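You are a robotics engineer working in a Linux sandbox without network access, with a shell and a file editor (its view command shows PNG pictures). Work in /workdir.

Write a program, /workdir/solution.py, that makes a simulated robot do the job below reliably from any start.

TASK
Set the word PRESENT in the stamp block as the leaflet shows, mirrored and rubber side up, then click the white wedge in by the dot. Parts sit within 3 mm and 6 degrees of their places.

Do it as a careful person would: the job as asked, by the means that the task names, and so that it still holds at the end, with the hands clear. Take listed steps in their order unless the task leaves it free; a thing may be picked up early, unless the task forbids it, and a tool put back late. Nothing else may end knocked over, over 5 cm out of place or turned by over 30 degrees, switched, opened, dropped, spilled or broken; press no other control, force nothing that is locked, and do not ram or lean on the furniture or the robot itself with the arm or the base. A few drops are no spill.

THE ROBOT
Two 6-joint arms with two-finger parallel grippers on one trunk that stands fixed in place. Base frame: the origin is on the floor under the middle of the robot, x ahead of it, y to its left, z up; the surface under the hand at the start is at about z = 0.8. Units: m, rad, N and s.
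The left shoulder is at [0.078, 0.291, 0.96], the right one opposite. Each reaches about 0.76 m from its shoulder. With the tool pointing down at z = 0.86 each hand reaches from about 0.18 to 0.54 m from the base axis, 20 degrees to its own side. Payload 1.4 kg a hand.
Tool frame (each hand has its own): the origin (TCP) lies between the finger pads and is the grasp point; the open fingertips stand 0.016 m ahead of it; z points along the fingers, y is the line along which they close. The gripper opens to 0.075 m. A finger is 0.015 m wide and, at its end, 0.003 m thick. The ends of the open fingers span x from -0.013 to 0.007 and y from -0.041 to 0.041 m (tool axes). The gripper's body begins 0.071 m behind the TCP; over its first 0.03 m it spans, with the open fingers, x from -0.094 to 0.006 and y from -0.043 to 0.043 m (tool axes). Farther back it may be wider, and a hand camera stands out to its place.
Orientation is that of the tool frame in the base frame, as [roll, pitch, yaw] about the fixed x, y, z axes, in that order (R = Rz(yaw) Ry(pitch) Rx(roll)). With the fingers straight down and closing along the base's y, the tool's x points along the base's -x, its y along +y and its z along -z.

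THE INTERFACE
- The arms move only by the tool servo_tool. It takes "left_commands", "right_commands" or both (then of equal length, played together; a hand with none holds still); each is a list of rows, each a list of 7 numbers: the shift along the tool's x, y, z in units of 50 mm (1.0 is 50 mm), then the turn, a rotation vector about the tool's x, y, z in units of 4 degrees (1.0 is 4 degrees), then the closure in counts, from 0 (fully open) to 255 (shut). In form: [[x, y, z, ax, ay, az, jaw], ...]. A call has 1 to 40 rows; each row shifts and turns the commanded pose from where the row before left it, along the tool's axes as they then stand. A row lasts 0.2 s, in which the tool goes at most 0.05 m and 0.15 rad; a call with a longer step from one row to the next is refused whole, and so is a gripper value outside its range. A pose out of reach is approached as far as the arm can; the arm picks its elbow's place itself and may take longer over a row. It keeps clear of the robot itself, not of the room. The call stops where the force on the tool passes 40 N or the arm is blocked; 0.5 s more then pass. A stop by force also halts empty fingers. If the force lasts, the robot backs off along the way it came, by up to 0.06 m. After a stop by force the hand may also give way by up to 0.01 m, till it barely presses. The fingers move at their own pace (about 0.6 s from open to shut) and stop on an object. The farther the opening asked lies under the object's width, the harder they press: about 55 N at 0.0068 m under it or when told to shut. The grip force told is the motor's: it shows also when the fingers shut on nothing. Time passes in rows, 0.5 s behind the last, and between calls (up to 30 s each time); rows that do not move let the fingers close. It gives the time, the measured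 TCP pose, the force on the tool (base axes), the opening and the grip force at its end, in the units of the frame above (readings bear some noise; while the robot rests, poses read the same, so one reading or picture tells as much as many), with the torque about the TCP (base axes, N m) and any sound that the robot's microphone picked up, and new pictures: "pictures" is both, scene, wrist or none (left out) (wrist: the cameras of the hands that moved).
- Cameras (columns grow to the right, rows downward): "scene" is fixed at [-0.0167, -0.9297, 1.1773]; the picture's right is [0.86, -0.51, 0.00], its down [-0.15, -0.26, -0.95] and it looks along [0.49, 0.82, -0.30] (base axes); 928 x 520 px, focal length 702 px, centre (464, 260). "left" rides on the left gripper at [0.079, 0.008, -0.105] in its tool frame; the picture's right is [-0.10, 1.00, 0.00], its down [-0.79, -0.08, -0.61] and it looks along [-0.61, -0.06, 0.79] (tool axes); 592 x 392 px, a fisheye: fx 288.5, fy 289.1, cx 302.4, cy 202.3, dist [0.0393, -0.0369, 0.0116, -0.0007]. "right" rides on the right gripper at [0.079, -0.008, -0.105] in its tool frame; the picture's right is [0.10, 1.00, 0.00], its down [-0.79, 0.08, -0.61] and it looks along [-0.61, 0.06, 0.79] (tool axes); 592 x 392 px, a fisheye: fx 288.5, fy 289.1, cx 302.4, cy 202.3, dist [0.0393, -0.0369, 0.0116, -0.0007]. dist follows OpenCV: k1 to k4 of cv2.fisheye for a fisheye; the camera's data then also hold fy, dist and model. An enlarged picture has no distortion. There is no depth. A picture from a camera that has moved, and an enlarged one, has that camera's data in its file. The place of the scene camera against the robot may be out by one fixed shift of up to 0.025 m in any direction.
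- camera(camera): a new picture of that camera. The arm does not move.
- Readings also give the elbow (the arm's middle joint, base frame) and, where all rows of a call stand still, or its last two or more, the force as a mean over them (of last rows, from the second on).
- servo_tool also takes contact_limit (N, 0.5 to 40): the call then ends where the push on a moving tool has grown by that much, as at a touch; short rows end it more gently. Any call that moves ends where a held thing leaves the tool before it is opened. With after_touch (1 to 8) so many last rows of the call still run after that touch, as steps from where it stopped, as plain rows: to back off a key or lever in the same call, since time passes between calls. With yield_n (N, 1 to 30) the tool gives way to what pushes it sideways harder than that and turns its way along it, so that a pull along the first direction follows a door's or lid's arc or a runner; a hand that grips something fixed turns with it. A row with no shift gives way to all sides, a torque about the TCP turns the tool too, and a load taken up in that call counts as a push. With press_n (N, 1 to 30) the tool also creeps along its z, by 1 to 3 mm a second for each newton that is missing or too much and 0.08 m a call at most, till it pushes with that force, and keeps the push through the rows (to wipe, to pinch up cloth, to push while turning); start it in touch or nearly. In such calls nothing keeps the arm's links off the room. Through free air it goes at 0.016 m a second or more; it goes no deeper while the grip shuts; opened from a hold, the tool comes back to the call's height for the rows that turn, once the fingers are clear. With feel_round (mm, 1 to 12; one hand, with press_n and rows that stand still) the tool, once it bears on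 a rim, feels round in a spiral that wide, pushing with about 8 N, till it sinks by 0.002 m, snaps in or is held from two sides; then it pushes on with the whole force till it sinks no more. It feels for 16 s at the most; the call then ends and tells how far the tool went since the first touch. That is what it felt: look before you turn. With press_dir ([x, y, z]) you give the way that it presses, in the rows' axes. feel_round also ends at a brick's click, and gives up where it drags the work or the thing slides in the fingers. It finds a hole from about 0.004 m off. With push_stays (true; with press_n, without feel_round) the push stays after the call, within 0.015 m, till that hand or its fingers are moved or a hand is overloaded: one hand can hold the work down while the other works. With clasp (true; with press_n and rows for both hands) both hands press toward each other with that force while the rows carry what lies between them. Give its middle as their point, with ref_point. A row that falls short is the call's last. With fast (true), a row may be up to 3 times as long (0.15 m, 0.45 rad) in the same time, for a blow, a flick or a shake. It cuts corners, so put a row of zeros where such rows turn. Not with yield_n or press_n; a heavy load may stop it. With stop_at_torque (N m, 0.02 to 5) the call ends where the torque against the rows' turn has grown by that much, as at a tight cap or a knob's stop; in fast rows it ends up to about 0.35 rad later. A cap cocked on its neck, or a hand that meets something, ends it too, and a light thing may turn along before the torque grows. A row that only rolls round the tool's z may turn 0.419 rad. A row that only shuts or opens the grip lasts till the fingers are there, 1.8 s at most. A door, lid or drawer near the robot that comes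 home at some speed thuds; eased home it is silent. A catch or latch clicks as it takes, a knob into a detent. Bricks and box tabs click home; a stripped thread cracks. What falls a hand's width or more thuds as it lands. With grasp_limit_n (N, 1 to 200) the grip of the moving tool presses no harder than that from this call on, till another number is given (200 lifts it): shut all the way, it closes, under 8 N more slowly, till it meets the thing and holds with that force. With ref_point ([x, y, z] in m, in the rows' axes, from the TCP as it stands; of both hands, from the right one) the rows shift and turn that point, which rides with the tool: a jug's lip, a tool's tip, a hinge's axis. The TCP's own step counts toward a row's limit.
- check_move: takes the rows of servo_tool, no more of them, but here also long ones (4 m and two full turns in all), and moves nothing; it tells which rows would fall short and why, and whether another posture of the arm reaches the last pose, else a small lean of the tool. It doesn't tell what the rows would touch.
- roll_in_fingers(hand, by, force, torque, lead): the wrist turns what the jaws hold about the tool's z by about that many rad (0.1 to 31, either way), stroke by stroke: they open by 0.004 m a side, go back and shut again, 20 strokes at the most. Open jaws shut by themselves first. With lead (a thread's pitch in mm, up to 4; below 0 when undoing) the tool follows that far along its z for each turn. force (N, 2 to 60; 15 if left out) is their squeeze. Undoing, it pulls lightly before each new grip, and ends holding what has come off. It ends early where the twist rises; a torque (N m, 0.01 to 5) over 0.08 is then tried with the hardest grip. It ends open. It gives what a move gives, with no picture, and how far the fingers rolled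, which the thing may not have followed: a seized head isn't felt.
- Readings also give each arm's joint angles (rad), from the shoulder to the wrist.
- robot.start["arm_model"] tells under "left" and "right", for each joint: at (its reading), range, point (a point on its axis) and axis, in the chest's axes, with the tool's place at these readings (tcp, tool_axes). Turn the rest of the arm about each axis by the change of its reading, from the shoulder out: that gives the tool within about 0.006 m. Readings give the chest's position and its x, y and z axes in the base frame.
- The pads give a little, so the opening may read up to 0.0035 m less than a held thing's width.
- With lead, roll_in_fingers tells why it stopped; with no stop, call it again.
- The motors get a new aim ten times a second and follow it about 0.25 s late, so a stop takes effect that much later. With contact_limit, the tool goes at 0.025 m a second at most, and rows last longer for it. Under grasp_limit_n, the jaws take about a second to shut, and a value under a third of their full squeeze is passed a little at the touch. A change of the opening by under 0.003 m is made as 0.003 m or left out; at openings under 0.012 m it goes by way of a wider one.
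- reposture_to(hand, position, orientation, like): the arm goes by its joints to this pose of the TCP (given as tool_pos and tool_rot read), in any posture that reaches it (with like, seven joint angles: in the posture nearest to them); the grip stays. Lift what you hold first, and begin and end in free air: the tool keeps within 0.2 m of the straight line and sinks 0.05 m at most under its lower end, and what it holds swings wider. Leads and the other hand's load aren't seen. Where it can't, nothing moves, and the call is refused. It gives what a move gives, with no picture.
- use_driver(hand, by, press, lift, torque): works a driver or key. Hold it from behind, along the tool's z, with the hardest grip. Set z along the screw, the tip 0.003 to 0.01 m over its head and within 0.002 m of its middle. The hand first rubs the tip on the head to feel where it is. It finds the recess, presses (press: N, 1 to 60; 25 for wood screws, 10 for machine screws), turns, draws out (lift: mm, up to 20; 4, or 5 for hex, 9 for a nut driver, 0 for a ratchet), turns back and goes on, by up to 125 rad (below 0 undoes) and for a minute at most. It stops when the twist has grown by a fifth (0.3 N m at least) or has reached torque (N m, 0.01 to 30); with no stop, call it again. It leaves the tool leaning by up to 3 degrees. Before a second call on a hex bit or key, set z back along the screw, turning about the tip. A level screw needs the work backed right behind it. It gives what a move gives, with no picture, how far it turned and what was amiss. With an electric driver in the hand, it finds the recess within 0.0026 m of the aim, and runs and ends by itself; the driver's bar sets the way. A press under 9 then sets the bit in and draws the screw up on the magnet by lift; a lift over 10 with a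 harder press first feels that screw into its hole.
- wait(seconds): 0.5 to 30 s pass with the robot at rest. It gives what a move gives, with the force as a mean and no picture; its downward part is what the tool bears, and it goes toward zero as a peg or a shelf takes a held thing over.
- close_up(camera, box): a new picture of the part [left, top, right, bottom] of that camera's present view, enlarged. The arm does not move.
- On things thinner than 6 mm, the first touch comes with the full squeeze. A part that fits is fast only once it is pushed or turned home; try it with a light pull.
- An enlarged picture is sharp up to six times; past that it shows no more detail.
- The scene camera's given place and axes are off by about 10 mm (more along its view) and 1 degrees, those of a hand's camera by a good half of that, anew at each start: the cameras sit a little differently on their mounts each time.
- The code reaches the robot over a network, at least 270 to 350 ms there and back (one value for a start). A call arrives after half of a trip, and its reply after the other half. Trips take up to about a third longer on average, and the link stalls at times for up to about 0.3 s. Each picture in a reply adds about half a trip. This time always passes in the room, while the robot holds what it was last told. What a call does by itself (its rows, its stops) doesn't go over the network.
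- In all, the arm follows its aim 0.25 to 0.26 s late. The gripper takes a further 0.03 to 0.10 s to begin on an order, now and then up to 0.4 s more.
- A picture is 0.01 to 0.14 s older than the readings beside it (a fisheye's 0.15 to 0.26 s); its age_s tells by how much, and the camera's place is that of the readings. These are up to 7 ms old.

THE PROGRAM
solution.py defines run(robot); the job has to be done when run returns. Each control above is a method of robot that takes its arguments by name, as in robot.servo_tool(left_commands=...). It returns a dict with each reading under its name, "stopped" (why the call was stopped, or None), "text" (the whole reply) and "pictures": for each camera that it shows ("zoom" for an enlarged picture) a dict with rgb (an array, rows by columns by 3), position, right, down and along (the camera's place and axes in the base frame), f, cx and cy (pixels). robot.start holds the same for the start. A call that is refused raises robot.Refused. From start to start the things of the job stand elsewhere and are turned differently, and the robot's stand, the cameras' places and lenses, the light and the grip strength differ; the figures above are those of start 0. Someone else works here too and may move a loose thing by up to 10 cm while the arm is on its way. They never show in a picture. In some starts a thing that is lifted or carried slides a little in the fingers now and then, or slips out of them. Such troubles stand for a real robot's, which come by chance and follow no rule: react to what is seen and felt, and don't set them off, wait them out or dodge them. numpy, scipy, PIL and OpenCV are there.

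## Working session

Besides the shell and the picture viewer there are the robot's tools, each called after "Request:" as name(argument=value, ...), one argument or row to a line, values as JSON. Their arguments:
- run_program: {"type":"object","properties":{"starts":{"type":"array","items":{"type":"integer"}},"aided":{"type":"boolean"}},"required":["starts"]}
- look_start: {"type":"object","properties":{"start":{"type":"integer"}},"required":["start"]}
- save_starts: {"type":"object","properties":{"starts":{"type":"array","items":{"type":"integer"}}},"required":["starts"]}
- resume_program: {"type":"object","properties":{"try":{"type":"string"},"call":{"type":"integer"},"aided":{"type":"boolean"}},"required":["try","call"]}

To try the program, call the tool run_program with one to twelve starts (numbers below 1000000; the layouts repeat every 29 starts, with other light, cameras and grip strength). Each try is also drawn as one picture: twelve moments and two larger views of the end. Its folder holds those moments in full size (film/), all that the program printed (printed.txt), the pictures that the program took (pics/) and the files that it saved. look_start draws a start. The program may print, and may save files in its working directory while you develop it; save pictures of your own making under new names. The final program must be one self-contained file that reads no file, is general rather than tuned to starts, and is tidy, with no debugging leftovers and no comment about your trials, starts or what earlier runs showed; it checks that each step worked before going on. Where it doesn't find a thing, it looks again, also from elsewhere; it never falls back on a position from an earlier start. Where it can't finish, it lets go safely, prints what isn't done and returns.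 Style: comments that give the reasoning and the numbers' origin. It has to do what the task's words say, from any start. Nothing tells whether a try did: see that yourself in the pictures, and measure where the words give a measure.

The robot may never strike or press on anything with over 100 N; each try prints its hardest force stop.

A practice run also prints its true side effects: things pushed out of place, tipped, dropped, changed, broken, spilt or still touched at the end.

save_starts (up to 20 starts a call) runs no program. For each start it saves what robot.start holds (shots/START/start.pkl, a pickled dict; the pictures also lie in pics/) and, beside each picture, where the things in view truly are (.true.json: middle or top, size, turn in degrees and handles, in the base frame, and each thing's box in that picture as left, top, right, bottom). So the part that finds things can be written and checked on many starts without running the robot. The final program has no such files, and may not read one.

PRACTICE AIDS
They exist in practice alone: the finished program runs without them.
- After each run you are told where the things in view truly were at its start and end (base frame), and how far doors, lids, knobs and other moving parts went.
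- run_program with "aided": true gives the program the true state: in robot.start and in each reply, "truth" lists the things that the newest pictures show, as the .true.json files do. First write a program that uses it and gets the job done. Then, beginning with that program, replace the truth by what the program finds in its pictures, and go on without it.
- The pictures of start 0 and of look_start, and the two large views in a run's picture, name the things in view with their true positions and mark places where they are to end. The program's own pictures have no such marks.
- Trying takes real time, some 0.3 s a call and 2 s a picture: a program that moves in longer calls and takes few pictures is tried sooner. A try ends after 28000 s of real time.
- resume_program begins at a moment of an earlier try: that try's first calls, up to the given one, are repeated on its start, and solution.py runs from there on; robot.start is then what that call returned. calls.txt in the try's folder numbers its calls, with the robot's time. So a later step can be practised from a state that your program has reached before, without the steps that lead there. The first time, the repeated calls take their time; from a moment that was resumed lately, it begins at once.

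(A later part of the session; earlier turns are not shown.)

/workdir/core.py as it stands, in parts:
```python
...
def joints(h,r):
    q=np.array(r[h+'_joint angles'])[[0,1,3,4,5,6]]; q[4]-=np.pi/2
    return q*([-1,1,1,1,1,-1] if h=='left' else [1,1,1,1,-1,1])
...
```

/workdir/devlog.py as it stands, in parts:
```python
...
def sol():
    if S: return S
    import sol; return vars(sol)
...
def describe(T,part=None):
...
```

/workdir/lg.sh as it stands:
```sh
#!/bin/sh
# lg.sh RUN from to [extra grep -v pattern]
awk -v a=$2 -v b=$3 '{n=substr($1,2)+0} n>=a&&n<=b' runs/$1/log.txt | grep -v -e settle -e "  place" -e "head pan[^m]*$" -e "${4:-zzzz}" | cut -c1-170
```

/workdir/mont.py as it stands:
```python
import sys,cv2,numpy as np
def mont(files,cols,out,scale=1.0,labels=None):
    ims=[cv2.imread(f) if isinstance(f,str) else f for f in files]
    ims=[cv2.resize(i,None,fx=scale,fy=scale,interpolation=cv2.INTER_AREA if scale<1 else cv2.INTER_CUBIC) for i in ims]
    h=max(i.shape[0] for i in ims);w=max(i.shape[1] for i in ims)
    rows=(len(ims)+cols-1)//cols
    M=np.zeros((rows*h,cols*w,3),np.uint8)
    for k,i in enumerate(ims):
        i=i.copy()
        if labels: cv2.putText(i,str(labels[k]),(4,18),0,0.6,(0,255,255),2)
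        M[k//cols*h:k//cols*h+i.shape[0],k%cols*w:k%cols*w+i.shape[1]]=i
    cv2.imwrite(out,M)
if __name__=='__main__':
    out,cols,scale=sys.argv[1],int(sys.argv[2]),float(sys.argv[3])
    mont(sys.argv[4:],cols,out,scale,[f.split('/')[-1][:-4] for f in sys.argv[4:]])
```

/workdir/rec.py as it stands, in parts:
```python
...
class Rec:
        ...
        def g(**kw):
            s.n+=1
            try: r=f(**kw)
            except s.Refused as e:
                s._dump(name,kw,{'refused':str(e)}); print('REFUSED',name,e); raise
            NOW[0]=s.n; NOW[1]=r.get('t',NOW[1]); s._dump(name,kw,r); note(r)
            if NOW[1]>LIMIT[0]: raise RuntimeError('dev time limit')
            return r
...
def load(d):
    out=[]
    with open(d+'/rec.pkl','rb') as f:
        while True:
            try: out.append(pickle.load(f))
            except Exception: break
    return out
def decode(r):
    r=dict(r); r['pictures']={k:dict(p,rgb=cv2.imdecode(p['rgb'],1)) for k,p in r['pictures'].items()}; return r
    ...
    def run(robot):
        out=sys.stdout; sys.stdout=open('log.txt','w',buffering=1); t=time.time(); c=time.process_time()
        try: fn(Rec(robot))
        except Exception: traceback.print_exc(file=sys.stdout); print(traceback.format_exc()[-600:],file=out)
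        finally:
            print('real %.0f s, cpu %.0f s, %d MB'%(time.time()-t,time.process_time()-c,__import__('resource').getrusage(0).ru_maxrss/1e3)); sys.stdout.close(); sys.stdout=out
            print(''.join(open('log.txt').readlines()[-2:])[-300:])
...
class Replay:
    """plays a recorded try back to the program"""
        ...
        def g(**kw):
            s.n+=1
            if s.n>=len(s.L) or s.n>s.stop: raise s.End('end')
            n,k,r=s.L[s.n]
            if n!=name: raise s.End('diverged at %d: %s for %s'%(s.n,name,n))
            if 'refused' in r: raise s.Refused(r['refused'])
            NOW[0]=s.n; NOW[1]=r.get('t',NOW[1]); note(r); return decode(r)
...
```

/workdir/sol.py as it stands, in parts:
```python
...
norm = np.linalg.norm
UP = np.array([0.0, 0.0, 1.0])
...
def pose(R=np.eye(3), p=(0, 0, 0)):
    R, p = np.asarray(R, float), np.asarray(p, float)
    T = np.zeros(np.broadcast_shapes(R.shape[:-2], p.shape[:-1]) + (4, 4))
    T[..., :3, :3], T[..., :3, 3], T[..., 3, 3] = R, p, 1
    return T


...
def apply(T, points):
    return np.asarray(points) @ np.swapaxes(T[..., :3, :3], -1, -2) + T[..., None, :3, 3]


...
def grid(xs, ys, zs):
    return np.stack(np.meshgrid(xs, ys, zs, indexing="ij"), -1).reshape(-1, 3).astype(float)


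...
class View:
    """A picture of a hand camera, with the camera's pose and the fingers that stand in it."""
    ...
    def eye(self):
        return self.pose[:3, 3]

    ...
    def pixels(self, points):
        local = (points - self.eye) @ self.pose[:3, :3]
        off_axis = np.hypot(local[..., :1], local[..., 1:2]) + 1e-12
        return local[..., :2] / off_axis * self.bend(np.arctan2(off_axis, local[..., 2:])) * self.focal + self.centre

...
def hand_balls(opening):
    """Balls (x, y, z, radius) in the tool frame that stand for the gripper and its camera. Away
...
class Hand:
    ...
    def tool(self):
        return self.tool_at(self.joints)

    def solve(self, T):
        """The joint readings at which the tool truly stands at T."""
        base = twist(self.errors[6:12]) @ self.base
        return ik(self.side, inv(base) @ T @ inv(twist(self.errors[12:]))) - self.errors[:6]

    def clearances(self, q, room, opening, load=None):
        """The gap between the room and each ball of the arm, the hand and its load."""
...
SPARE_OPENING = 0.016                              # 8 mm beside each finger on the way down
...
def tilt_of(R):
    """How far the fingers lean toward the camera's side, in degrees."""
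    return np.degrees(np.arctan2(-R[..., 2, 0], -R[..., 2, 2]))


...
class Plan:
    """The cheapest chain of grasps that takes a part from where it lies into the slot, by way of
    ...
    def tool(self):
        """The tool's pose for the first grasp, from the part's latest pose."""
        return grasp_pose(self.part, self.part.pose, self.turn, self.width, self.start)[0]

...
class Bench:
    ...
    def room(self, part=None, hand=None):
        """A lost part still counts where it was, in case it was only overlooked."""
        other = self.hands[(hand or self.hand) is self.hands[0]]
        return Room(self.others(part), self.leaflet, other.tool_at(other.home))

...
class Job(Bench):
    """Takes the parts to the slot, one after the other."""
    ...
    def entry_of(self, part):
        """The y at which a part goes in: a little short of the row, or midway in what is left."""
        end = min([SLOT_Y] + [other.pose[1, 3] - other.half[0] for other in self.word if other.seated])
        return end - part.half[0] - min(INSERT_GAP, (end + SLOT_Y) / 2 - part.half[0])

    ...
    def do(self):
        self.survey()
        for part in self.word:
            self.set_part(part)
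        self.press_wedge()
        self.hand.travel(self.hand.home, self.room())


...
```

```bash
cd /workdir && ./lg.sh 010_start0 76 110 | head -24; echo; ./lg.sh 010_start18 75 95 | head; echo;  ./lg.sh 010_start20 180 215 | head -20; cat replay.py; cat u5.py
```

```text
[76 106] slid 0.002 lag 0.5 [0.6, 0.5, -0.6]
[77 107] slid 0.0045 lag 2.2 [3.1, -2.2, -1.3]
[80 110]   adopt T 0.62 (-0.2 58.1 3.0) yaw -89 tilt 0 ERR [-0.2 -0.9  1. ] dyaw 0 ttilt 0
[81 110] seat T 0.87 rival 0.76 (-0.5 58.7 3.0) yaw -89 tilt 0 ERR [-0.5 -0.3  1. ] dyaw -0 ttilt 0 
[85 122] inspect N right 0.84 rival 0.58 (28.3 -245.0 -17.7) yaw 42 tilt 22 ERR [-0.7  0.  -0.7] dyaw -1 ttilt 21 
[85 122] plan N 5.28 right [-0.69   0.723 -0.   ] tilt 7
[85 122] SETBACK the right arm has no free way
[90 128] inspect N right 0.80 rival 0.58 (31.4 -241.0 -14.6) yaw -137 tilt 23 ERR [2.4 4.  2.4] dyaw 180 ttilt 21 
[90 128] plan N 6.67 right [ 0.69  -0.723 -0.   ] tilt 8
[90 128] SETBACK the right arm has no free way
[95 134] inspect N right 0.82 rival 0.58 (28.2 -244.9 -18.3) yaw 43 tilt 22 ERR [-0.8  0.1 -1.3] dyaw -0 ttilt 21 
[95 134] plan N 8.26 right [-0.69   0.723 -0.   ] tilt 7
[95 134] SETBACK the right arm has no free way
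[100 141] inspect N right 0.78 rival 0.58 (38.7 -238.9 -15.6) yaw 43 tilt 23 ERR [9.7 6.1 1.4] dyaw -0 ttilt 21 
[100 141] plan N 4.42 right [-1.  0.  0.] tilt -14
[100 141] SETBACK the right arm has no free way
[105 147] inspect N right 0.84 rival 0.58 (28.1 -244.9 -17.9) yaw 43 tilt 22 ERR [-0.9  0.1 -0.9] dyaw -0 ttilt 21 
[105 147] plan N 9.78 right [-0.69   0.723 -0.   ] tilt 7
[105 147] SETBACK the right arm has no free way
[110 154] inspect N right 0.84 rival 0.58 (29.0 -244.5 -17.4) yaw -138 tilt 22 ERR [ 0.   0.5 -0.4] dyaw 179 ttilt 21 
[110 154] plan N 11.28 right [ 0.69  -0.723 -0.   ] tilt 7
[110 154] SETBACK the right arm has no free way

[77 112]   adopt T 0.61 (-0.2 60.2 3.7) yaw -90 tilt 4 ERR [0.8 3.2 1.7] dyaw -1 ttilt 0
[78 112] seat T 0.88 rival 0.74 (0.1 59.4 3.5) yaw -89 tilt 4 ERR [1.1 2.4 1.5] dyaw -0 ttilt 0 
[81 125]   gone N [ 0.067 -0.213 -0.012]
[83 130]   adopt N 0.49 (68.2 -211.7 -12.1) yaw -84 tilt 0 ERR [ 1.2  1.3 -0.1] dyaw 0 ttilt 0
[85 138]   gone N [ 0.068 -0.212 -0.012]
[87 144]   adopt N 0.50 (68.8 -213.3 -12.1) yaw -86 tilt 4 ERR [ 1.8 -0.3 -0.1] dyaw -2 ttilt 0
[87 144] SETBACK no camera can be brought to see that place
[89 148] SETBACK no camera can be brought to see that place
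[91 151] SETBACK no camera can be brought to see that place
[93 154] SETBACK no camera can be brought to see that place

[185 284]   adopt E 0.71 (-110.1 -129.8 -12.0) yaw -88 tilt 0 ERR [-0.1  0.2 -0. ] dyaw 1 ttilt 0
[185 284]   gone A [-0.01   0.027  0.011]
[185 284]   adopt N 0.55 (-11.5 31.2 10.9) yaw -87 tilt 4 ERR [-11.5  -9.8   8.9] dyaw -177 ttilt 0
[186 284] inspect E right 0.91 rival 0.79 (-109.7 -129.9 -12.1) yaw -89 tilt 0 ERR [ 0.3  0.1 -0.1] dyaw 0 ttilt 0 
[186 284] plan E inf left [1. 0. 0.] tilt -90
[186 284] SETBACK no grasp reaches the E
[191 292] inspect E right 0.91 rival 0.78 (-109.7 -130.0 -12.1) yaw -89 tilt 0 ERR [ 0.3 -0.  -0.1] dyaw 0 ttilt 0 
[191 292] plan E inf left [1. 0. 0.] tilt -90
[191 292] SETBACK no grasp reaches the E
[196 299] inspect E right 0.91 rival 0.78 (-109.8 -130.1 -12.1) yaw -89 tilt 0 ERR [ 0.2 -0.1 -0.1] dyaw 0 ttilt 0 
[196 299] plan E inf left [1. 0. 0.] tilt -90
[196 299] SETBACK no grasp reaches the E
[201 305] inspect E right 0.91 rival 0.78 (-109.7 -129.9 -12.1) yaw -89 tilt 0 ERR [ 0.3  0.1 -0.1] dyaw 0 ttilt 0 
[201 305] plan E inf left [1. 0. 0.] tilt -90
[201 305] SETBACK no grasp reaches the E
[206 312] inspect E right 0.91 rival 0.78 (-109.8 -130.0 -12.1) yaw -89 tilt 0 ERR [ 0.2 -0.  -0.1] dyaw 0 ttilt 0 
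[206 312] plan E inf left [1. 0. 0.] tilt -90
[206 312] SETBACK no grasp reaches the E
[211 319] inspect E right 0.91 rival 0.79 (-109.8 -130.1 -12.0) yaw -89 tilt 0 ERR [ 0.2 -0.1 -0. ] dyaw 0 ttilt 0 
[211 319] plan E inf left [1. 0. 0.] tilt -90
import sys,os,rec,devlog,shutil,sol
d='/workdir/runs/'+sys.argv[1]; devlog.DIR[0]=d+'/dbg2'; shutil.rmtree(devlog.DIR[0],ignore_errors=True)
r=rec.Replay(d,int(sys.argv[2]) if len(sys.argv)>2 else 10**9)
try: sol.run(r)
except r.End as e: print('END',e)
import pickle,time,sys,data,glob
from sol import *
import sol
from devlog import *
class R: pass
def poses_of(part,t,B):
    c=np.array(t['centre'])-B; out=[]
    tilt=rad(t['tilt']); h=t['foot_top_z'][1]-t['foot_top_z'][0]
    for ax,sg in product((0,1),(1,-1)):
        T=pose(rot(2,rad(t['yaw']))@rot(ax,sg*tilt),c); z=apply(T,part.skin)[:,2]
        out.append((abs(np.ptp(z)-h)+abs(part.settled(T)[2,3]-c[2]),T))
    return part.settled(min(out,key=lambda p:p[0])[1])
def setup(s):
    st=pickle.load(open(f'shots/{s}/start.pkl','rb')); r=R(); r.start=st; J=Job(r); B=data.block(s); TR=data.truth(s)
    for h in J.hands: h.base=pose(p=-B); h.joints=h.home
    L=[t for t in TR if 'leaflet' in t['name']]
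    J.leaflet=pose(rot(2,rad(L[0]['yaw']+90)),np.r_[(np.array(L[0]['centre'])-B)[:2],TABLE_Z]) if L else pose(rot(2,rad(2 if s==2 else -1)),(-.003,-.487 if s==2 else -.48,TABLE_Z))
    TR.sort(key=lambda t:t['centre'][1])
    for p in J.parts:
        tt=[t for t in TR if t['name'].startswith(p.colour+' letter' if p.colour else 'locking')]
        if tt: p.pose=poses_of(p,tt[0],B); TR.remove(tt[0])
    return J,B
if __name__=='__main__':
  for s in (list(map(int,sys.argv[1:])) or range(29)):
    J,B=setup(s); out=[]; t0=time.time()
    for p in J.word:
        if p.pose is None: out.append(p.name+'?'); continue
        y=J.place_of(p); seq=''
        for k in range(5):
            P=Plan(J.hands,p,y-(.005 if p.colour else .0006),[J.room(p,h) for h in J.hands],[])
            if k==0: c0=P.cost
            if not np.isfinite(P.cost): seq+='!'; break
            h=P.hand; T=P.tool(); g=h.clearances(h.solve(T),J.room(p,h),P.width+SPARE_OPENING).min()
            held=inv(T)@p.pose; c,direct,D=P.destination(held,J.room(p,h))
            seq+='%s%+d>%+d'%(h.side[0]+'D'*(not P.square)+('[%.0f]'%(g*1e3) if g<.002 else ''),tilt_of(T[:3,:3]),tilt_of((D@inv(held))[:3,:3]))
            if direct: break
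            p.pose=p.settled(flattened(D))
        p.pose=pose(rot(2,-np.pi/2),(0,y,SLOT_Z+p.half[2]))
        out+=['%s %.1f %s'%(p.name[0],c0,seq)]*int(c0>2.9 or '[' in seq or not p.colour)
    print(s,B[:2],' | '.join(out),'%.0fs'%(time.time()-t0),flush=True)
```

```bash
cd /workdir && cp sol.py sol_010.py && ./lg.sh 010_start20 120 184 " load " | head -50; grep -h "gone" runs/010_start*/log.txt | wc -l;  for s in 0 1 2 5 12 18 20 21; do echo $s $(grep gone runs/010_start$s/log.txt | awk '{print substr($1,2)":"$4}' | head -30); done; cat getpic.py
```

```text
[125 198]   adopt N 0.56 (-111.5 -128.9 -12.1) yaw 92 tilt 0 ERR [ 0.5  0.1 -0.1] dyaw 1 ttilt 0
[126 198] inspect N right 0.90 rival 0.79 (-111.3 -129.0 -12.2) yaw 91 tilt 0 ERR [ 0.7 -0.  -0.2] dyaw 0 ttilt 0 
[126 198] plan N 0.10 left [ 0. -1.  0.] tilt 15
[130 208] check N 0.92 1.3 (-111.5 -130.2 -12.0) yaw 91 tilt 0 ERR [ 0.5 -1.2  0. ] dyaw 0 ttilt 0 
[133 212]   adopt E 0.75 (-127.4 -60.9 -12.2) yaw 38 tilt 0 ERR [-0.4 -0.9 -0.2] dyaw -0 ttilt 0
[134 212] check N 0.87 0.2 (-111.5 -130.3 -12.0) yaw 92 tilt 0 ERR [ 0.5 -1.3  0. ] dyaw 1 ttilt 0 
[135 215] grip N 21.1 of 22.0 40.9
[138 217] destination 0.25 True (0.0 33.1 5.5) yaw 90 tilt 0 tilt 15
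[148 228] over [-2.6 -0.8 -1.5] [-0.2  0.5 -0.5]
[151 230] over [-0.4 -0.2 -0.7] [-0.1  0.1 -0.3]
[154 233] down [ 0.2 -0.2  1.3] [-0.2 -0.2  0.1] [0.3, 0.0, 1.6]
[155 236] slid 0.002 lag 2.3 [3.1, -4.0, -0.8]
[158 240]   gone N [0.    0.04  0.003]
[159 240] seat N 0.73 rival 0.51 (0.1 39.7 3.0) yaw 90 tilt 0 ERR [ 0.1 -1.3  1. ] dyaw -0 ttilt 0 
[161 244]   adopt L 0.70 (-91.7 -0.6 -12.0) yaw 86 tilt 0 ERR [ 0.3 -0.6 -0. ] dyaw -179 ttilt 0
[162 244] inspect E left 0.81 rival 0.70 (-126.5 -60.7 -12.2) yaw 38 tilt 0 ERR [ 0.5 -0.7 -0.2] dyaw 0 ttilt 0 
[162 244] plan E 0.11 left [0. 1. 0.] tilt 15
[165 250] check E 0.92 1.2 (-126.4 -59.6 -12.0) yaw 38 tilt 0 ERR [ 0.6  0.4 -0. ] dyaw -0 ttilt 0 
[168 255]   adopt A 0.49 (-9.9 27.0 11.2) yaw -4 tilt 75 ERR [  80.1 -163.    23.2] dyaw 74 ttilt 0
[169 255] check E 0.90 0.5 (-126.1 -59.3 -11.9) yaw 37 tilt 0 ERR [0.9 0.7 0.1] dyaw -1 ttilt 0 
[173 261] grip E 21.1 of 22.0 41.0
[176 263] destination 2.10 False (-110.0 -130.0 -12.0) yaw -90 tilt 0 tilt 17
163
0
1 80:N 90:P 99:N 111:P 120:N 132:P 212:S
2 59:N 142:P 171:P 194:P 233:N 267:P 290:P 330:P 362:S 376:N 413:N 431:N 471:N 486:N
5 33:P 52:N 52:S 124:S 235:S 251:S 263:S 337:S 370:E 375:E
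12 129:E 309:R 323:R 339:R 353:R 392:R 406:R 422:R 436:R 472:R
18 81:N 85:N
20 79:P 158:N 185:A
21 158:N 162:N 166:N 170:N 174:N 178:N 182:N 186:N 190:N 196:N 200:N 204:N 208:N 212:N 216:N 220:N 224:N 228:N 234:N 238:N 242:N 246:N 250:N 254:N 258:N 262:N 266:N 272:N 276:N 280:N
import rec,sys,cv2,numpy as np
from mont import mont
d=sys.argv[1]; L=rec.load('runs/'+d); ims=[]
ks=list(map(int,sys.argv[4:]))
for k in ks:
    p=rec.decode(L[k][2])['pictures']; p=list(p.values())[0]; ims.append(np.ascontiguousarray(p['rgb'][:,:,::-1])); print(k,L[k][0],L[k][1],p['rgb'].shape,p['f'])
mont(ims,int(sys.argv[2]),'m1.png',float(sys.argv[3]),ks)
```

```bash
cd /workdir && cat > gp.py <<'E'
# gp.py cols scale run:call ... -> m1.png
import rec,sys,cv2,numpy as np
from mont import mont
ims=[];C={}
for a in sys.argv[3:]:
    d,k=a.split(':'); d=d if 'start' in d else sorted(__import__('glob').glob('runs/*_start'+d))[-1][5:]
    if d not in C: C={d:rec.load('runs/'+d)}
    p=list(rec.decode(C[d][int(k)][2])['pictures'].values())[0]; ims.append(np.ascontiguousarray(p['rgb'][:,:,::-1]))
mont(ims,int(sys.argv[1]),'m1.png',float(sys.argv[2]),sys.argv[3:])
E
python3 gp.py 3 0.9 5:33 5:52 5:235 18:81 20:158 20:168 12:309 2:290 21:162
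```

```text
(no output)
```

View /workdir/m1.png

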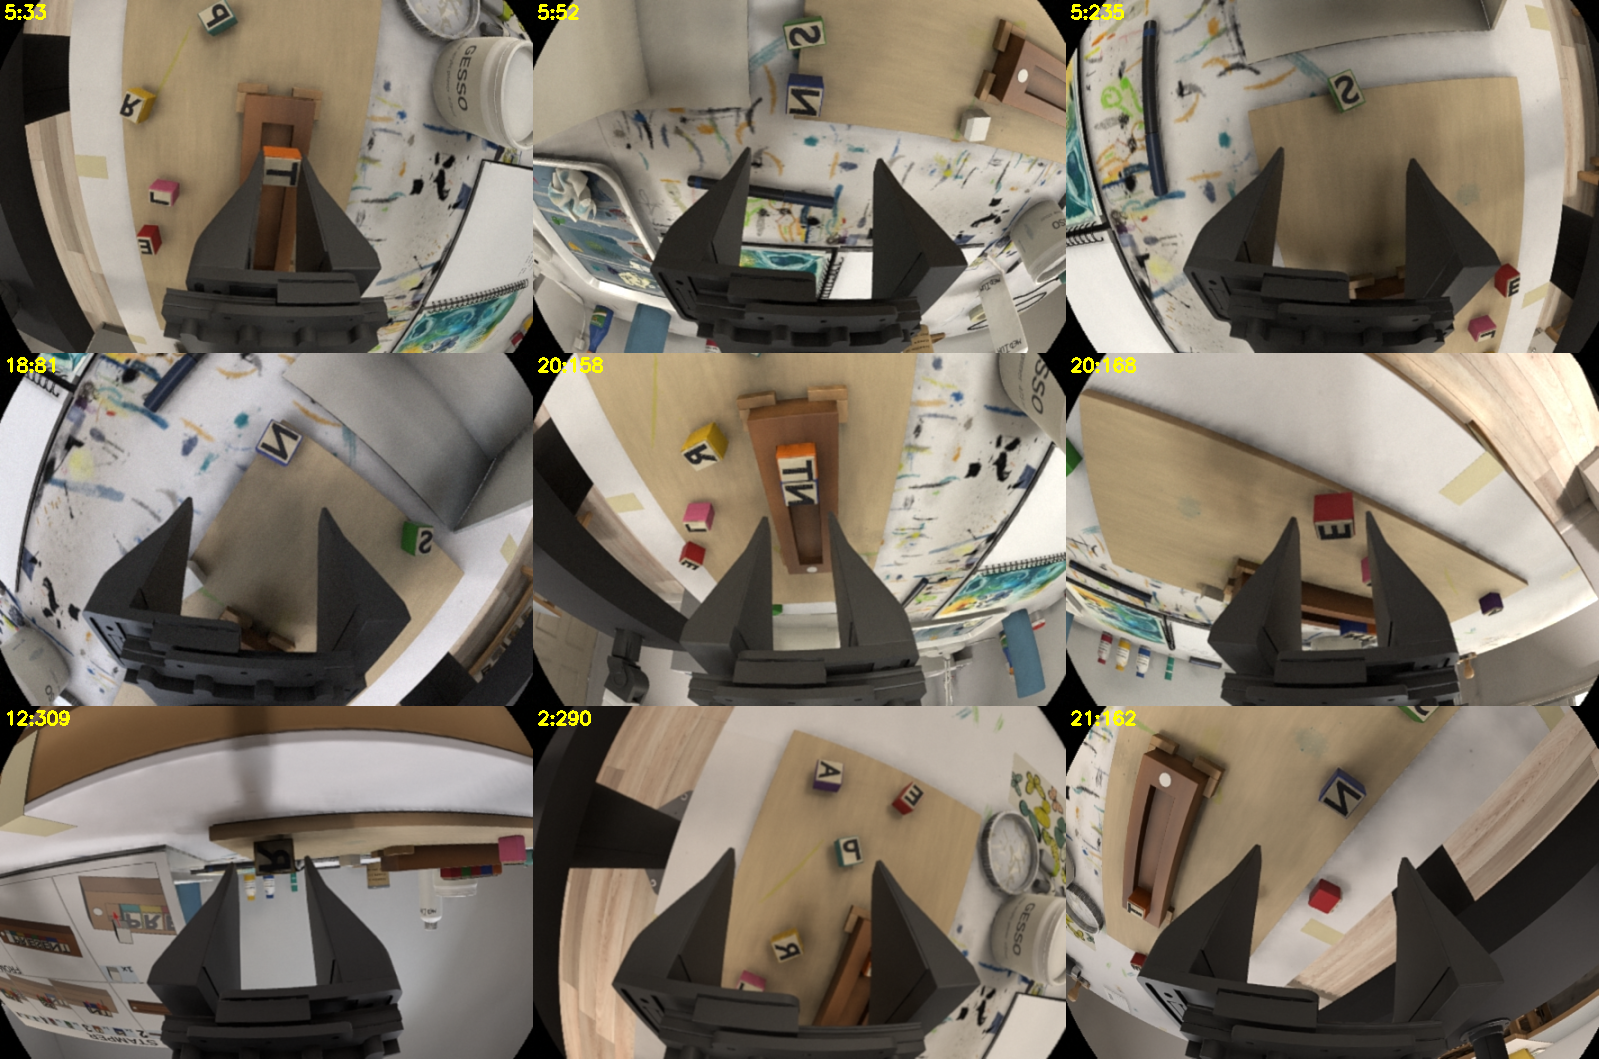

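```bash
cd /workdir && ./lg.sh 010_start12 240 345 " load " | head -40; python3 mont.py m1.png 3 0.6 shots/{0,12,18,20,5,21}/pics/*scene.png
```

```text
[240 336] down [-0.  -0.9 -0.3] [-0.  -0.1 -0. ] [1.1, 0.8, 0.7]
[241 340] slid 0.002 lag 1.1 [-0.8, 0.2, -0.2]
[242 341] slid 0.0045 lag 2.9 [3.7, -2.8, 0.1]
[246 346] seat E 0.83 rival 0.67 (0.1 -9.5 3.0) yaw -90 tilt 0 ERR [1.1 0.5 1. ] dyaw -0 ttilt 0 
[248 352]   adopt R 0.65 (-162.8 74.1 -23.5) yaw -137 tilt 90 ERR [0.2 2.1 0.5] dyaw -122 ttilt 90
[249 352] inspect R left 0.84 rival 0.76 (-162.6 73.9 -23.7) yaw -162 tilt 90 ERR [0.4 1.9 0.3] dyaw -147 ttilt 90 
[249 352] plan R 2.80 left [0. 1. 0.] tilt 45
[252 358] check R 0.88 2.2 (-160.7 73.5 -23.4) yaw 88 tilt 90 ERR [2.3 1.5 0.6] dyaw 103 ttilt 90 
[256 363] check R 0.87 0.2 (-160.7 73.6 -23.3) yaw 67 tilt 90 ERR [2.3 1.6 0.7] dyaw 82 ttilt 90 
[260 369] grip R 12.8 of 22.0 0.1
[260 369] SETBACK the grip on the R missed
[266 377] inspect R left 0.75 rival 0.64 (-162.3 73.7 -23.7) yaw -179 tilt 90 ERR [0.7 1.7 0.3] dyaw -164 ttilt 90 
[266 377] plan R 4.30 left [0. 1. 0.] tilt 45
[269 382] check R 0.89 1.7 (-160.8 73.4 -23.3) yaw 86 tilt 90 ERR [2.2 1.4 0.7] dyaw 101 ttilt 90 
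[273 387] check R 0.88 0.2 (-160.8 73.6 -23.2) yaw 85 tilt 90 ERR [2.2 1.6 0.8] dyaw 100 ttilt 90 
[277 393] grip R 12.4 of 22.0 0.1
[277 393] SETBACK the grip on the R missed
[283 402] inspect R left 0.78 rival 0.64 (-162.3 73.7 -23.7) yaw -174 tilt 90 ERR [0.7 1.7 0.3] dyaw -159 ttilt 90 
[283 402] plan R 4.51 left [0. 1. 0.] tilt 10
[286 408] check R 0.89 1.7 (-162.7 72.3 -23.4) yaw 153 tilt 90 ERR [0.3 0.3 0.6] dyaw 168 ttilt 90 
[290 412] check R 0.92 0.8 (-162.4 72.9 -23.3) yaw 149 tilt 90 ERR [0.6 0.9 0.7] dyaw 164 ttilt 90 
[291 414] grip R 21.0 of 22.0 45.3
[294 416] destination 4.50 False (-110.0 -200.0 -14.5) yaw 10 tilt 90 tilt 9
[302 429]   adopt R 0.60 (-110.6 -197.9 -13.0) yaw 180 tilt 90 ERR [-0.6  2.1  2. ] dyaw -0 ttilt 90
[303 429] inspect R left 0.87 rival 0.66 (-109.6 -198.7 -14.5) yaw 178 tilt 90 ERR [0.4 1.3 0.5] dyaw -2 ttilt 90 
[303 429] plan R 2.50 left [0. 1. 0.] tilt 55
[306 435] check R 0.79 2.0 (-107.8 -198.8 -14.1) yaw 123 tilt 90 ERR [2.2 1.2 0.9] dyaw -57 ttilt 90 
[309 440]   gone R [-0.108 -0.199 -0.014]
[309 440] SETBACK the R has been moved
[313 449]   adopt R 0.71 (-110.6 -200.5 -14.6) yaw -70 tilt 90 ERR [-0.6 -0.5  0.4] dyaw 110 ttilt 90
[315 454]   adopt R 0.72 (-109.9 -199.2 -14.6) yaw -44 tilt 90 ERR [0.1 0.8 0.4] dyaw 136 ttilt 90
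[316 454] inspect R left 0.89 rival 0.66 (-109.2 -198.8 -14.6) yaw -173 tilt 90 ERR [0.8 1.2 0.4] dyaw 7 ttilt 90 
[316 454] plan R 2.50 right [0. 1. 0.] tilt 55
[320 466] check R 0.77 3.0 (-106.8 -197.4 -14.9) yaw 164 tilt 90 ERR [3.2 2.6 0.1] dyaw -16 ttilt 90 
[323 470]   gone R [-0.107 -0.197 -0.015]
[323 470] SETBACK the R has been moved
[329 480]   adopt R 0.68 (-110.2 -199.2 -14.5) yaw 133 tilt 90 ERR [-0.2  0.8  0.5] dyaw -47 ttilt 90
[332 482] inspect R right 0.90 rival 0.73 (-109.6 -198.6 -14.5) yaw -167 tilt 90 ERR [0.4 1.4 0.5] dyaw 13 ttilt 90 
[332 482] plan R 4.00 left [0. 1. 0.] tilt 55
[336 493] check R 0.78 1.8 (-107.9 -198.8 -14.0) yaw -173 tilt 90 ERR [2.1 1.2 1. ] dyaw 7 ttilt 90 
```

View /workdir/m1.png

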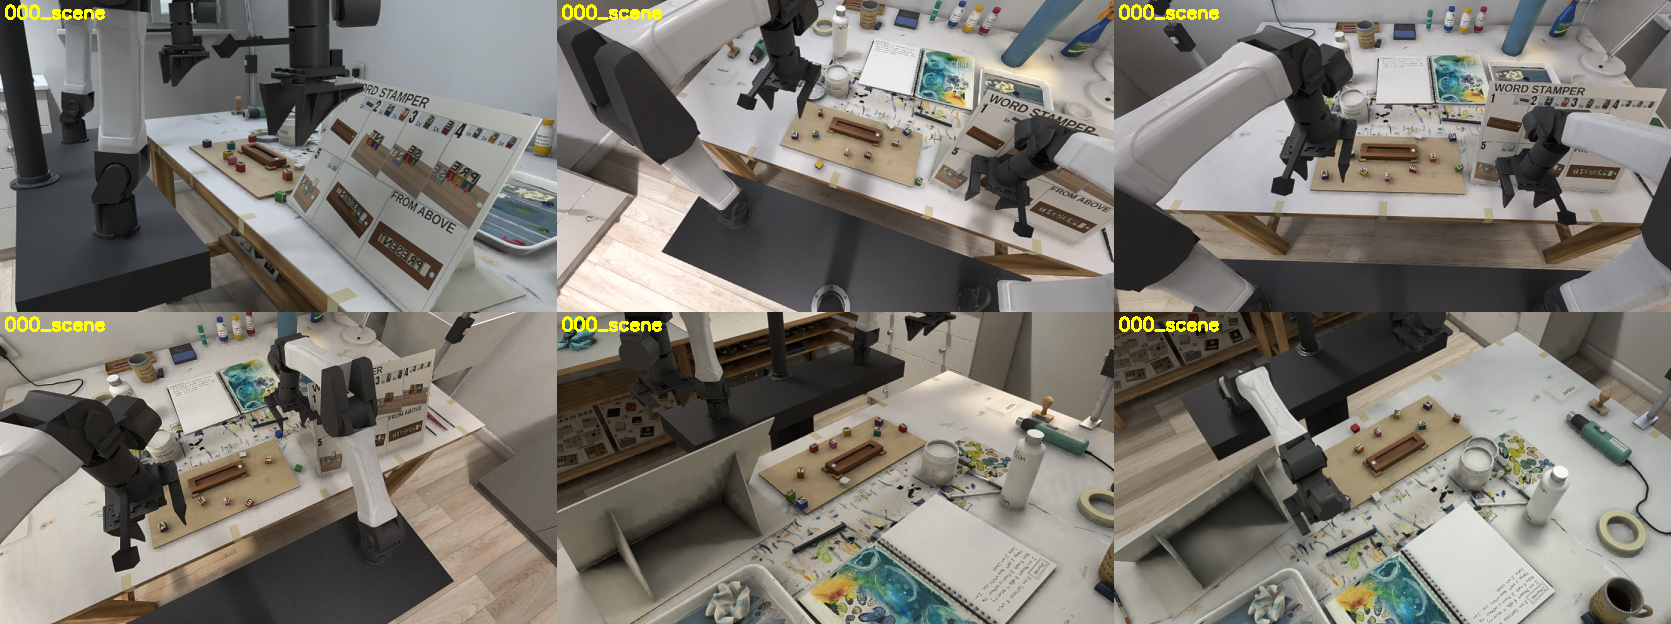

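```bash
cd /workdir && cat > w1.py <<'E'
import pickle,numpy as np,rec
from sol import *
def ray(s,u,v):
    p=pickle.load(open(f'shots/{s}/start.pkl','rb'))['pictures']['scene']
    d=np.array(p['along'])+(u/.6-p['cx'])/p['f']*np.array(p['right'])+(v/.6-p['cy'])/p['f']*np.array(p['down'])
    return np.array(p['position']),d/norm(d),p.get('model')
def tri(*o):
    A=0;b=0
    for s,u,v in o:
        p,d,m=ray(s,u,v); M=np.eye(3)-np.outer(d,d); A=A+M; b=b+M@p
    return np.linalg.solve(A,b).round(3)
print('front right top',tri((0,210,252),(20,402,540-312+2),(5,697-557,449-312)))
for s,u,v in ((0,210,252),(0,210,291),(0,97,128),(12,693-557,178),(20,410,512-312),(5,902-557,360-312),(5,902-557,376-312)):
    p,d,m=ray(s,u,v); print(s,m,[(z,(p+d*(z-p[2])/d[2]).round(3)[:2]) for z in (.893,.83)])
L=rec.load('runs/010_start12')
for k in (253,254,257,270,271):
    r=L[k][2]; T=pose(Rotation.from_euler('xyz',r['left_tool_rot']).as_matrix(),r['left_tool_pos'])
    b=hand_balls(.04); P=apply(T,b[:,:3]); i=np.argsort(P[:,0]-b[:,3])[:3]; print(k,P[i].round(3),b[i,3],[v for kk,v in r.items() if 'out of' in kk])
E
python3 w1.py
```

```text
front right top [ 0.113 -0.418  0.844]
0 None [(0.893, array([ 0.157, -0.466])), (0.83, array([ 0.195, -0.363]))]
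0 None [(0.893, array([ 0.125, -0.545])), (0.83, array([ 0.156, -0.459]))]
0 None [(0.893, array([0.141, 0.342])), (0.83, array([0.176, 0.624]))]
12 None [(0.893, array([0.11 , 0.474])), (0.83, array([0.119, 0.525]))]
20 None [(0.893, array([ 0.096, -0.446])), (0.83, array([ 0.103, -0.492]))]
5 None [(0.893, array([0.174, 0.404])), (0.83, array([0.074, 0.525]))]
5 None [(0.893, array([0.27 , 0.295])), (0.83, array([0.181, 0.405]))]
253 [[0.13  0.195 0.862]
 [0.131 0.194 0.886]
 [0.14  0.227 0.863]] [0.005 0.005 0.005] ["row 2 (row 2: the arm would meet the robot's body; short by 0.007 m and 0.017 rad)"]
254 [[0.13  0.195 0.862]
 [0.131 0.194 0.886]
 [0.14  0.227 0.863]] [0.005 0.005 0.005] ["row 2 (row 2: the arm would meet the robot's body; short by 0.01 m and 0.0 rad)"]
257 [[0.13  0.195 0.862]
 [0.131 0.194 0.885]
 [0.14  0.227 0.862]] [0.005 0.005 0.005] ["row 1 (row 1: the arm would meet the robot's body; short by 0.015 m and 0.035 rad)"]
270 [[0.131 0.193 0.862]
 [0.132 0.193 0.885]
 [0.141 0.225 0.862]] [0.005 0.005 0.005] ["row 2 (row 2: the arm would meet the robot's body; short by 0.008 m and 0.017 rad)"]
271 [[0.131 0.193 0.862]
 [0.132 0.193 0.885]
 [0.141 0.225 0.862]] [0.005 0.005 0.005] ["row 2 (row 2: the arm would meet the robot's body; short by 0.01 m and 0.0 rad)"]
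```

```bash
cd /workdir && cat > w2.py <<'E'
import pickle,numpy as np,rec,cv2
from sol import *
from mont import mont
ims=[]
for s in (0,5,12,18,20,21,1,2,3):
    p=pickle.load(open(f'shots/{s}/start.pkl','rb'))['pictures']['scene']
    V=View(p,pose(np.c_[p['right'],p['down'],p['along']],p['position']),[]); im=np.ascontiguousarray(p['rgb'][:,:,::-1])
    for x,c in ((.12,(0,255,0)),(.16,(0,0,255))):
        for z in (.893,.83):
            P=grid([x],np.linspace(-.45,.45,31),[z]); P=P[((P-V.eye)@V.pose[:3,2])>.05]
            for u in V.pixels(P): cv2.circle(im,tuple(np.clip(u,-99,9999).astype(int).tolist()),2,c,-1)
    ims.append(im)
mont(ims,3,'m1.png',.6,[0,5,12,18,20,21,1,2,3])
E
python3 w2.py
```

```text
(no output)
```

View /workdir/m1.png

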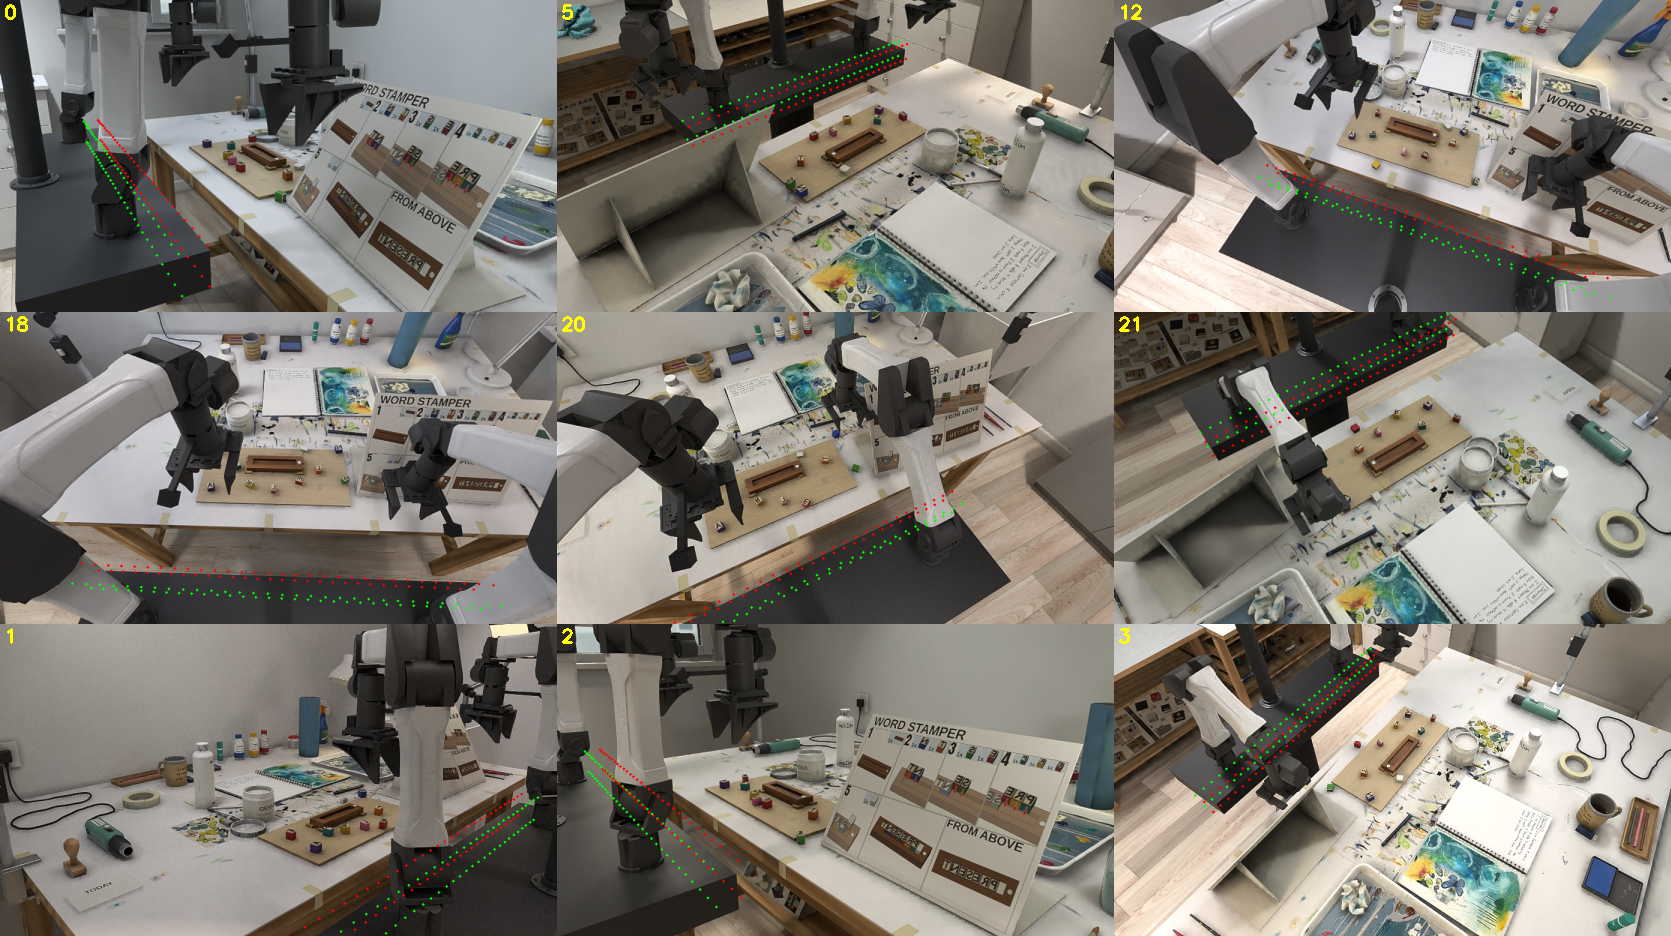

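```bash
cd /workdir && cat > state.py <<'E'
"""state.get(run,n,old) -> Job (of the present sol.py) in the state that the recorded try had after call n"""
import rec,devlog,importlib,pickle,os,sol,numpy as np
def get(run,n,old=None):
    old=old or 'sol_'+run[:3]
    f='/tmp/state_%s_%d.pkl'%(run,n)
    if not os.path.exists(f):
        O=importlib.import_module(old); r=rec.Replay('/workdir/runs/'+run,n); devlog.QUIET[0]=True; J=O.Job(r)
        import contextlib,io
        with contextlib.redirect_stdout(io.StringIO()):
            try: J.do()
            except r.End as e: pass
            except O.Setback: pass
        devlog.QUIET[0]=False
        hs=[{k:v for k,v in vars(h).items() if k not in('robot','load')} for h in J.hands]
        d=dict(hands=hs,load=[h.load and (J.parts.index(h.load[0]),h.load[1]) for h in J.hands],cur=J.hands.index(J.hand),leaflet=J.leaflet,
               parts=[{k:getattr(p,k) for k in('pose','lost','detail','seated')} for p in J.parts],start=r.start,true=dict(rec.TRUE))
        pickle.dump(d,open(f,'wb'))
    d=pickle.load(open(f,'rb')); rec.TRUE.update(d['true'])
    class R: start=d['start']
    J=sol.Job(R)
    for p,v in zip(J.parts,d['parts']): vars(p).update(v)
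    for h,v,l in zip(J.hands,d['hands'],d['load']): vars(h).update(v); h.load=l and (J.parts[l[0]],l[1])
    J.hand=J.hands[d['cur']]; J.leaflet=d['leaflet']
    return J
E
cat > w3.py <<'E'
import state,sys
from sol import *
from devlog import *
J=state.get('010_start0',85); p=J.word[1]
print(describe(J.leaflet),describe(p.pose,p))
P=Plan(J.hands,p,J.entry_of(p),[J.room(p,h) for h in J.hands],[]); h=P.hand; T=P.tool(); print(P.cost,h.side,describe(T),tilt_of(T[:3,:3]))
h.jaw=P.width+SPARE_OPENING
for dz in (0,.01,.02,.03,.05,.08):
    q=h.solve(pose(p=dz*UP)@T); g=h.clearances(q,J.room(p),h.jaw); g2=h.clearances(q,J.room(p),.075); print(dz,q.round(2),g.min().round(4),g.argmin(),g2.min().round(4),len(g))
print(h.opening,h.clearances(h.joints,J.room(),.075).min(),h.joints.round(2))
print(hand_balls(h.jaw)[g.argmin():][:1])
E
python3 w3.py
```

```text
(-25.0 -500.0 -33.0) yaw -7 tilt 0 (28.3 -245.0 -17.7) yaw 42 tilt 22 ERR [-0.7  0.  -0.7] dyaw -1 ttilt 21
5.283793696649755 right (28.3 -250.8 -1.6) yaw -92 tilt 173 7.085330648143005
0 [ 0.22  1.03  0.87  1.26  0.13 -1.33] 0.0005 118 0.0005 137
0.01 [ 0.22  1.02  0.84  1.3   0.13 -1.33] 0.0005 118 0.0005 137
0.02 [ 0.22  1.02  0.8   1.33  0.13 -1.33] -0.0045 120 -0.0045 137
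0.03 [ 0.22  1.03  0.76  1.38  0.13 -1.33] -0.0095 120 -0.0095 137
0.05 [ 0.22  1.04  0.65  1.47  0.13 -1.33] -0.0108 124 -0.0108 137
0.08 [ 0.22  1.18  0.01  1.73  0.13 -1.33] -0.011 121 -0.011 137
0.0748 0.020495189845561982 [ 0.5   1.16  0.7   1.43 -0.41 -1.31]
[[ 0.086 -0.017 -0.1    0.005]]
```

```bash
cd /workdir && ./lg.sh 010_start2 56 330 " load " | grep -v "adopt [^N]" | head -60
```

```text
[56 82] check T 0.87 1.2 (-112.5 -198.9 -11.9) yaw -89 tilt 0 ERR [-0.5  0.1  0.1] dyaw 0 ttilt 0 
[59 86]   gone N [-0.045 -0.259 -0.022]
[60 86] check T 0.83 0.6 (-112.6 -199.3 -12.1) yaw -89 tilt 0 ERR [-0.6 -0.3 -0.1] dyaw 0 ttilt 0 
[61 91] grip T 20.9 of 22.0 58.2
[64 93] destination 1.11 True (0.0 52.6 5.5) yaw -90 tilt 0 tilt 25
[74 106] over [ 0.2  0.8 -0.2] [-0.3 -0.   0. ]
[79 111] down [1.3 0.9 6.6] [ 0.3 -0.6  0.2] [-5.7, -3.1, 2.0]
[85 117] over [-1.8 -0.4 -2.6] [0.  0.2 0. ]
[90 122] over [-0.7 -1.  -7.1] [-0.2  0.5  0.1]
[95 128] over [-0.  -0.7  1.8] [-0.   0.  -0.2]
[99 132] down [ 0.1 -1.2  0.4] [-0.3 -0.   0. ] [3.4, 2.2, 0.6]
[100 135] slid 0.002 lag 2.7 [-0.7, -0.7, 0.1]
[104 139] seat T 0.72 rival 0.67 (-0.6 56.3 3.1) yaw -88 tilt 0 ERR [-0.6  0.3  1.1] dyaw 2 ttilt 0 
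[108 147]   adopt N 0.58 (-43.2 -258.4 -22.0) yaw 74 tilt 90 ERR [ 1.8 -0.4 -0. ] dyaw 84 ttilt 90
[110 150]   adopt N 0.79 (-45.2 -258.7 -22.1) yaw 170 tilt 90 ERR [-0.2 -0.7 -0.1] dyaw 180 ttilt 90
[111 150] inspect N right 0.86 rival 0.84 (-45.5 -258.4 -21.9) yaw 170 tilt 90 ERR [-0.5 -0.4  0.1] dyaw 180 ttilt 90 
[114 156] inspect N right 0.81 rival 0.72 (-45.4 -258.2 -21.0) yaw -10 tilt 90 ERR [-0.4 -0.2  1. ] dyaw -0 ttilt 90 
[114 156] plan N 5.13 right [-1.  0.  0.] tilt -20
[117 165] check N 0.58 1.2 (-45.7 -257.9 -22.1) yaw -10 tilt 90 ERR [-0.7  0.1 -0.1] dyaw -0 ttilt 90 
[121 169] check N 0.25 1.2 (-44.8 -257.3 -22.0) yaw -10 tilt 90 ERR [ 0.2  0.7 -0. ] dyaw 0 ttilt 90 
[121 169] SETBACK the N is not as it was
[126 175] inspect N right 0.56 rival 0.55 (-43.3 -256.8 -19.5) yaw -118 tilt 87 ERR [1.7 1.2 2.5] dyaw -108 ttilt 90 
[129 180] inspect N right 0.60 rival 0.56 (-45.5 -256.3 -22.0) yaw -10 tilt 99 ERR [-0.5  1.7  0. ] dyaw -0 ttilt 90 
[132 188] inspect N right 0.49 rival 0.49 (-44.1 -255.1 -18.8) yaw 79 tilt 94 ERR [0.9 2.9 3.2] dyaw 89 ttilt 90 
[142 208]   gone P [-0.053  0.138 -0.012]
[152 233]   adopt N 0.60 (-43.8 -259.7 -22.5) yaw -118 tilt 90 ERR [ 1.2 -1.7 -0.5] dyaw -108 ttilt 90
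[155 238] inspect N right 0.47 rival 0.47 (-45.0 -255.2 -22.0) yaw -10 tilt 90 ERR [-0.   2.8 -0. ] dyaw -0 ttilt 90 
[158 242] inspect N right 0.56 rival 0.55 (-44.3 -258.9 -20.6) yaw -100 tilt 91 ERR [ 0.7 -0.9  1.4] dyaw -90 ttilt 90 
[161 246] inspect N right 0.53 rival 0.50 (-43.9 -257.2 -21.5) yaw -100 tilt 90 ERR [1.1 0.8 0.5] dyaw -90 ttilt 90 
[171 266]   gone P [-0.053  0.135 -0.012]
[181 290]   adopt N 0.60 (-43.8 -259.5 -22.5) yaw -108 tilt 90 ERR [ 1.2 -1.5 -0.5] dyaw -98 ttilt 90
[184 295] inspect N right 0.44 rival 0.44 (-43.9 -257.0 -22.0) yaw 80 tilt 90 ERR [1.1 1.  0. ] dyaw 90 ttilt 90 
[194 314]   gone P [-0.053  0.135 -0.012]
[204 338]   adopt N 0.58 (-44.4 -259.4 -22.5) yaw 70 tilt 90 ERR [ 0.6 -1.4 -0.5] dyaw 80 ttilt 90
[207 342] inspect N right 0.48 rival 0.48 (-45.1 -255.2 -22.0) yaw -10 tilt 90 ERR [-0.1  2.8 -0. ] dyaw -0 ttilt 90 
[210 346] inspect N right 0.55 rival 0.53 (-44.5 -259.1 -20.6) yaw -101 tilt 90 ERR [ 0.5 -1.1  1.4] dyaw -91 ttilt 90 
[210 346] SETBACK the N could not be made out
[215 354] inspect N right 0.71 rival 0.66 (-45.5 -258.1 -21.9) yaw -10 tilt 90 ERR [-0.5 -0.1  0.1] dyaw -0 ttilt 90 
[218 360] inspect N right 0.72 rival 0.56 (-45.3 -257.9 -21.1) yaw 171 tilt 90 ERR [-0.3  0.1  0.9] dyaw -179 ttilt 90 
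[218 360] plan N 6.60 right [1. 0. 0.] tilt -20
[221 369] check N 0.45 1.0 (-45.5 -258.0 -22.0) yaw 170 tilt 90 ERR [-0.5  0.  -0. ] dyaw 180 ttilt 90 
[221 369] SETBACK the N is not as it was
[226 375] inspect N right 0.72 rival 0.64 (-44.7 -256.8 -22.6) yaw 169 tilt 97 ERR [ 0.3  1.2 -0.6] dyaw 179 ttilt 90 
[226 375] plan N 5.32 right [1. 0. 0.] tilt 3
[229 380] check N 0.10 2.7 (-46.2 -257.0 -20.5) yaw 168 tilt 98 ERR [-1.2  1.   1.5] dyaw 178 ttilt 90 
[229 380] SETBACK the N is not as it was
[233 387]   gone N [-0.045 -0.257 -0.023]
[237 394]   adopt N 0.57 (-43.2 -258.5 -22.0) yaw 74 tilt 90 ERR [ 1.8 -0.5 -0. ] dyaw 84 ttilt 90
[239 398]   adopt N 0.80 (-44.9 -258.6 -22.1) yaw 170 tilt 90 ERR [ 0.1 -0.6 -0.1] dyaw 180 ttilt 90
[240 398] inspect N right 0.84 rival 0.83 (-45.2 -258.3 -21.8) yaw -10 tilt 90 ERR [-0.2 -0.3  0.2] dyaw -0 ttilt 90 
[243 404] inspect N right 0.81 rival 0.69 (-45.1 -258.0 -20.9) yaw -10 tilt 90 ERR [-0.1 -0.   1.1] dyaw 0 ttilt 90 
[243 404] plan N 8.13 right [-1.  0.  0.] tilt -20
[246 411] check N 0.39 1.2 (-45.4 -258.0 -22.1) yaw -10 tilt 90 ERR [-0.4  0.  -0.1] dyaw -0 ttilt 90 
[246 411] SETBACK the N is not as it was
[251 418] inspect N right 0.48 rival 0.46 (-44.7 -255.2 -22.0) yaw 169 tilt 90 ERR [0.3 2.8 0. ] dyaw 179 ttilt 90 
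[254 422] inspect N right 0.52 rival 0.49 (-44.1 -259.1 -20.3) yaw -100 tilt 90 ERR [ 0.9 -1.1  1.7] dyaw -90 ttilt 90 
[257 426] inspect N right 0.50 rival 0.46 (-45.3 -257.5 -21.3) yaw 169 tilt 180 ERR [-0.3  0.5  0.7] dyaw 179 ttilt 90 
[267 444]   gone P [-0.052  0.136 -0.012]
[277 468]   adopt N 0.60 (-43.8 -259.6 -22.5) yaw 36 tilt 90 ERR [ 1.2 -1.6 -0.5] dyaw 46 ttilt 90
[280 472] inspect N right 0.46 rival 0.45 (-43.9 -257.1 -22.0) yaw 80 tilt 90 ERR [1.1 0.9 0. ] dyaw 90 ttilt 90 
```

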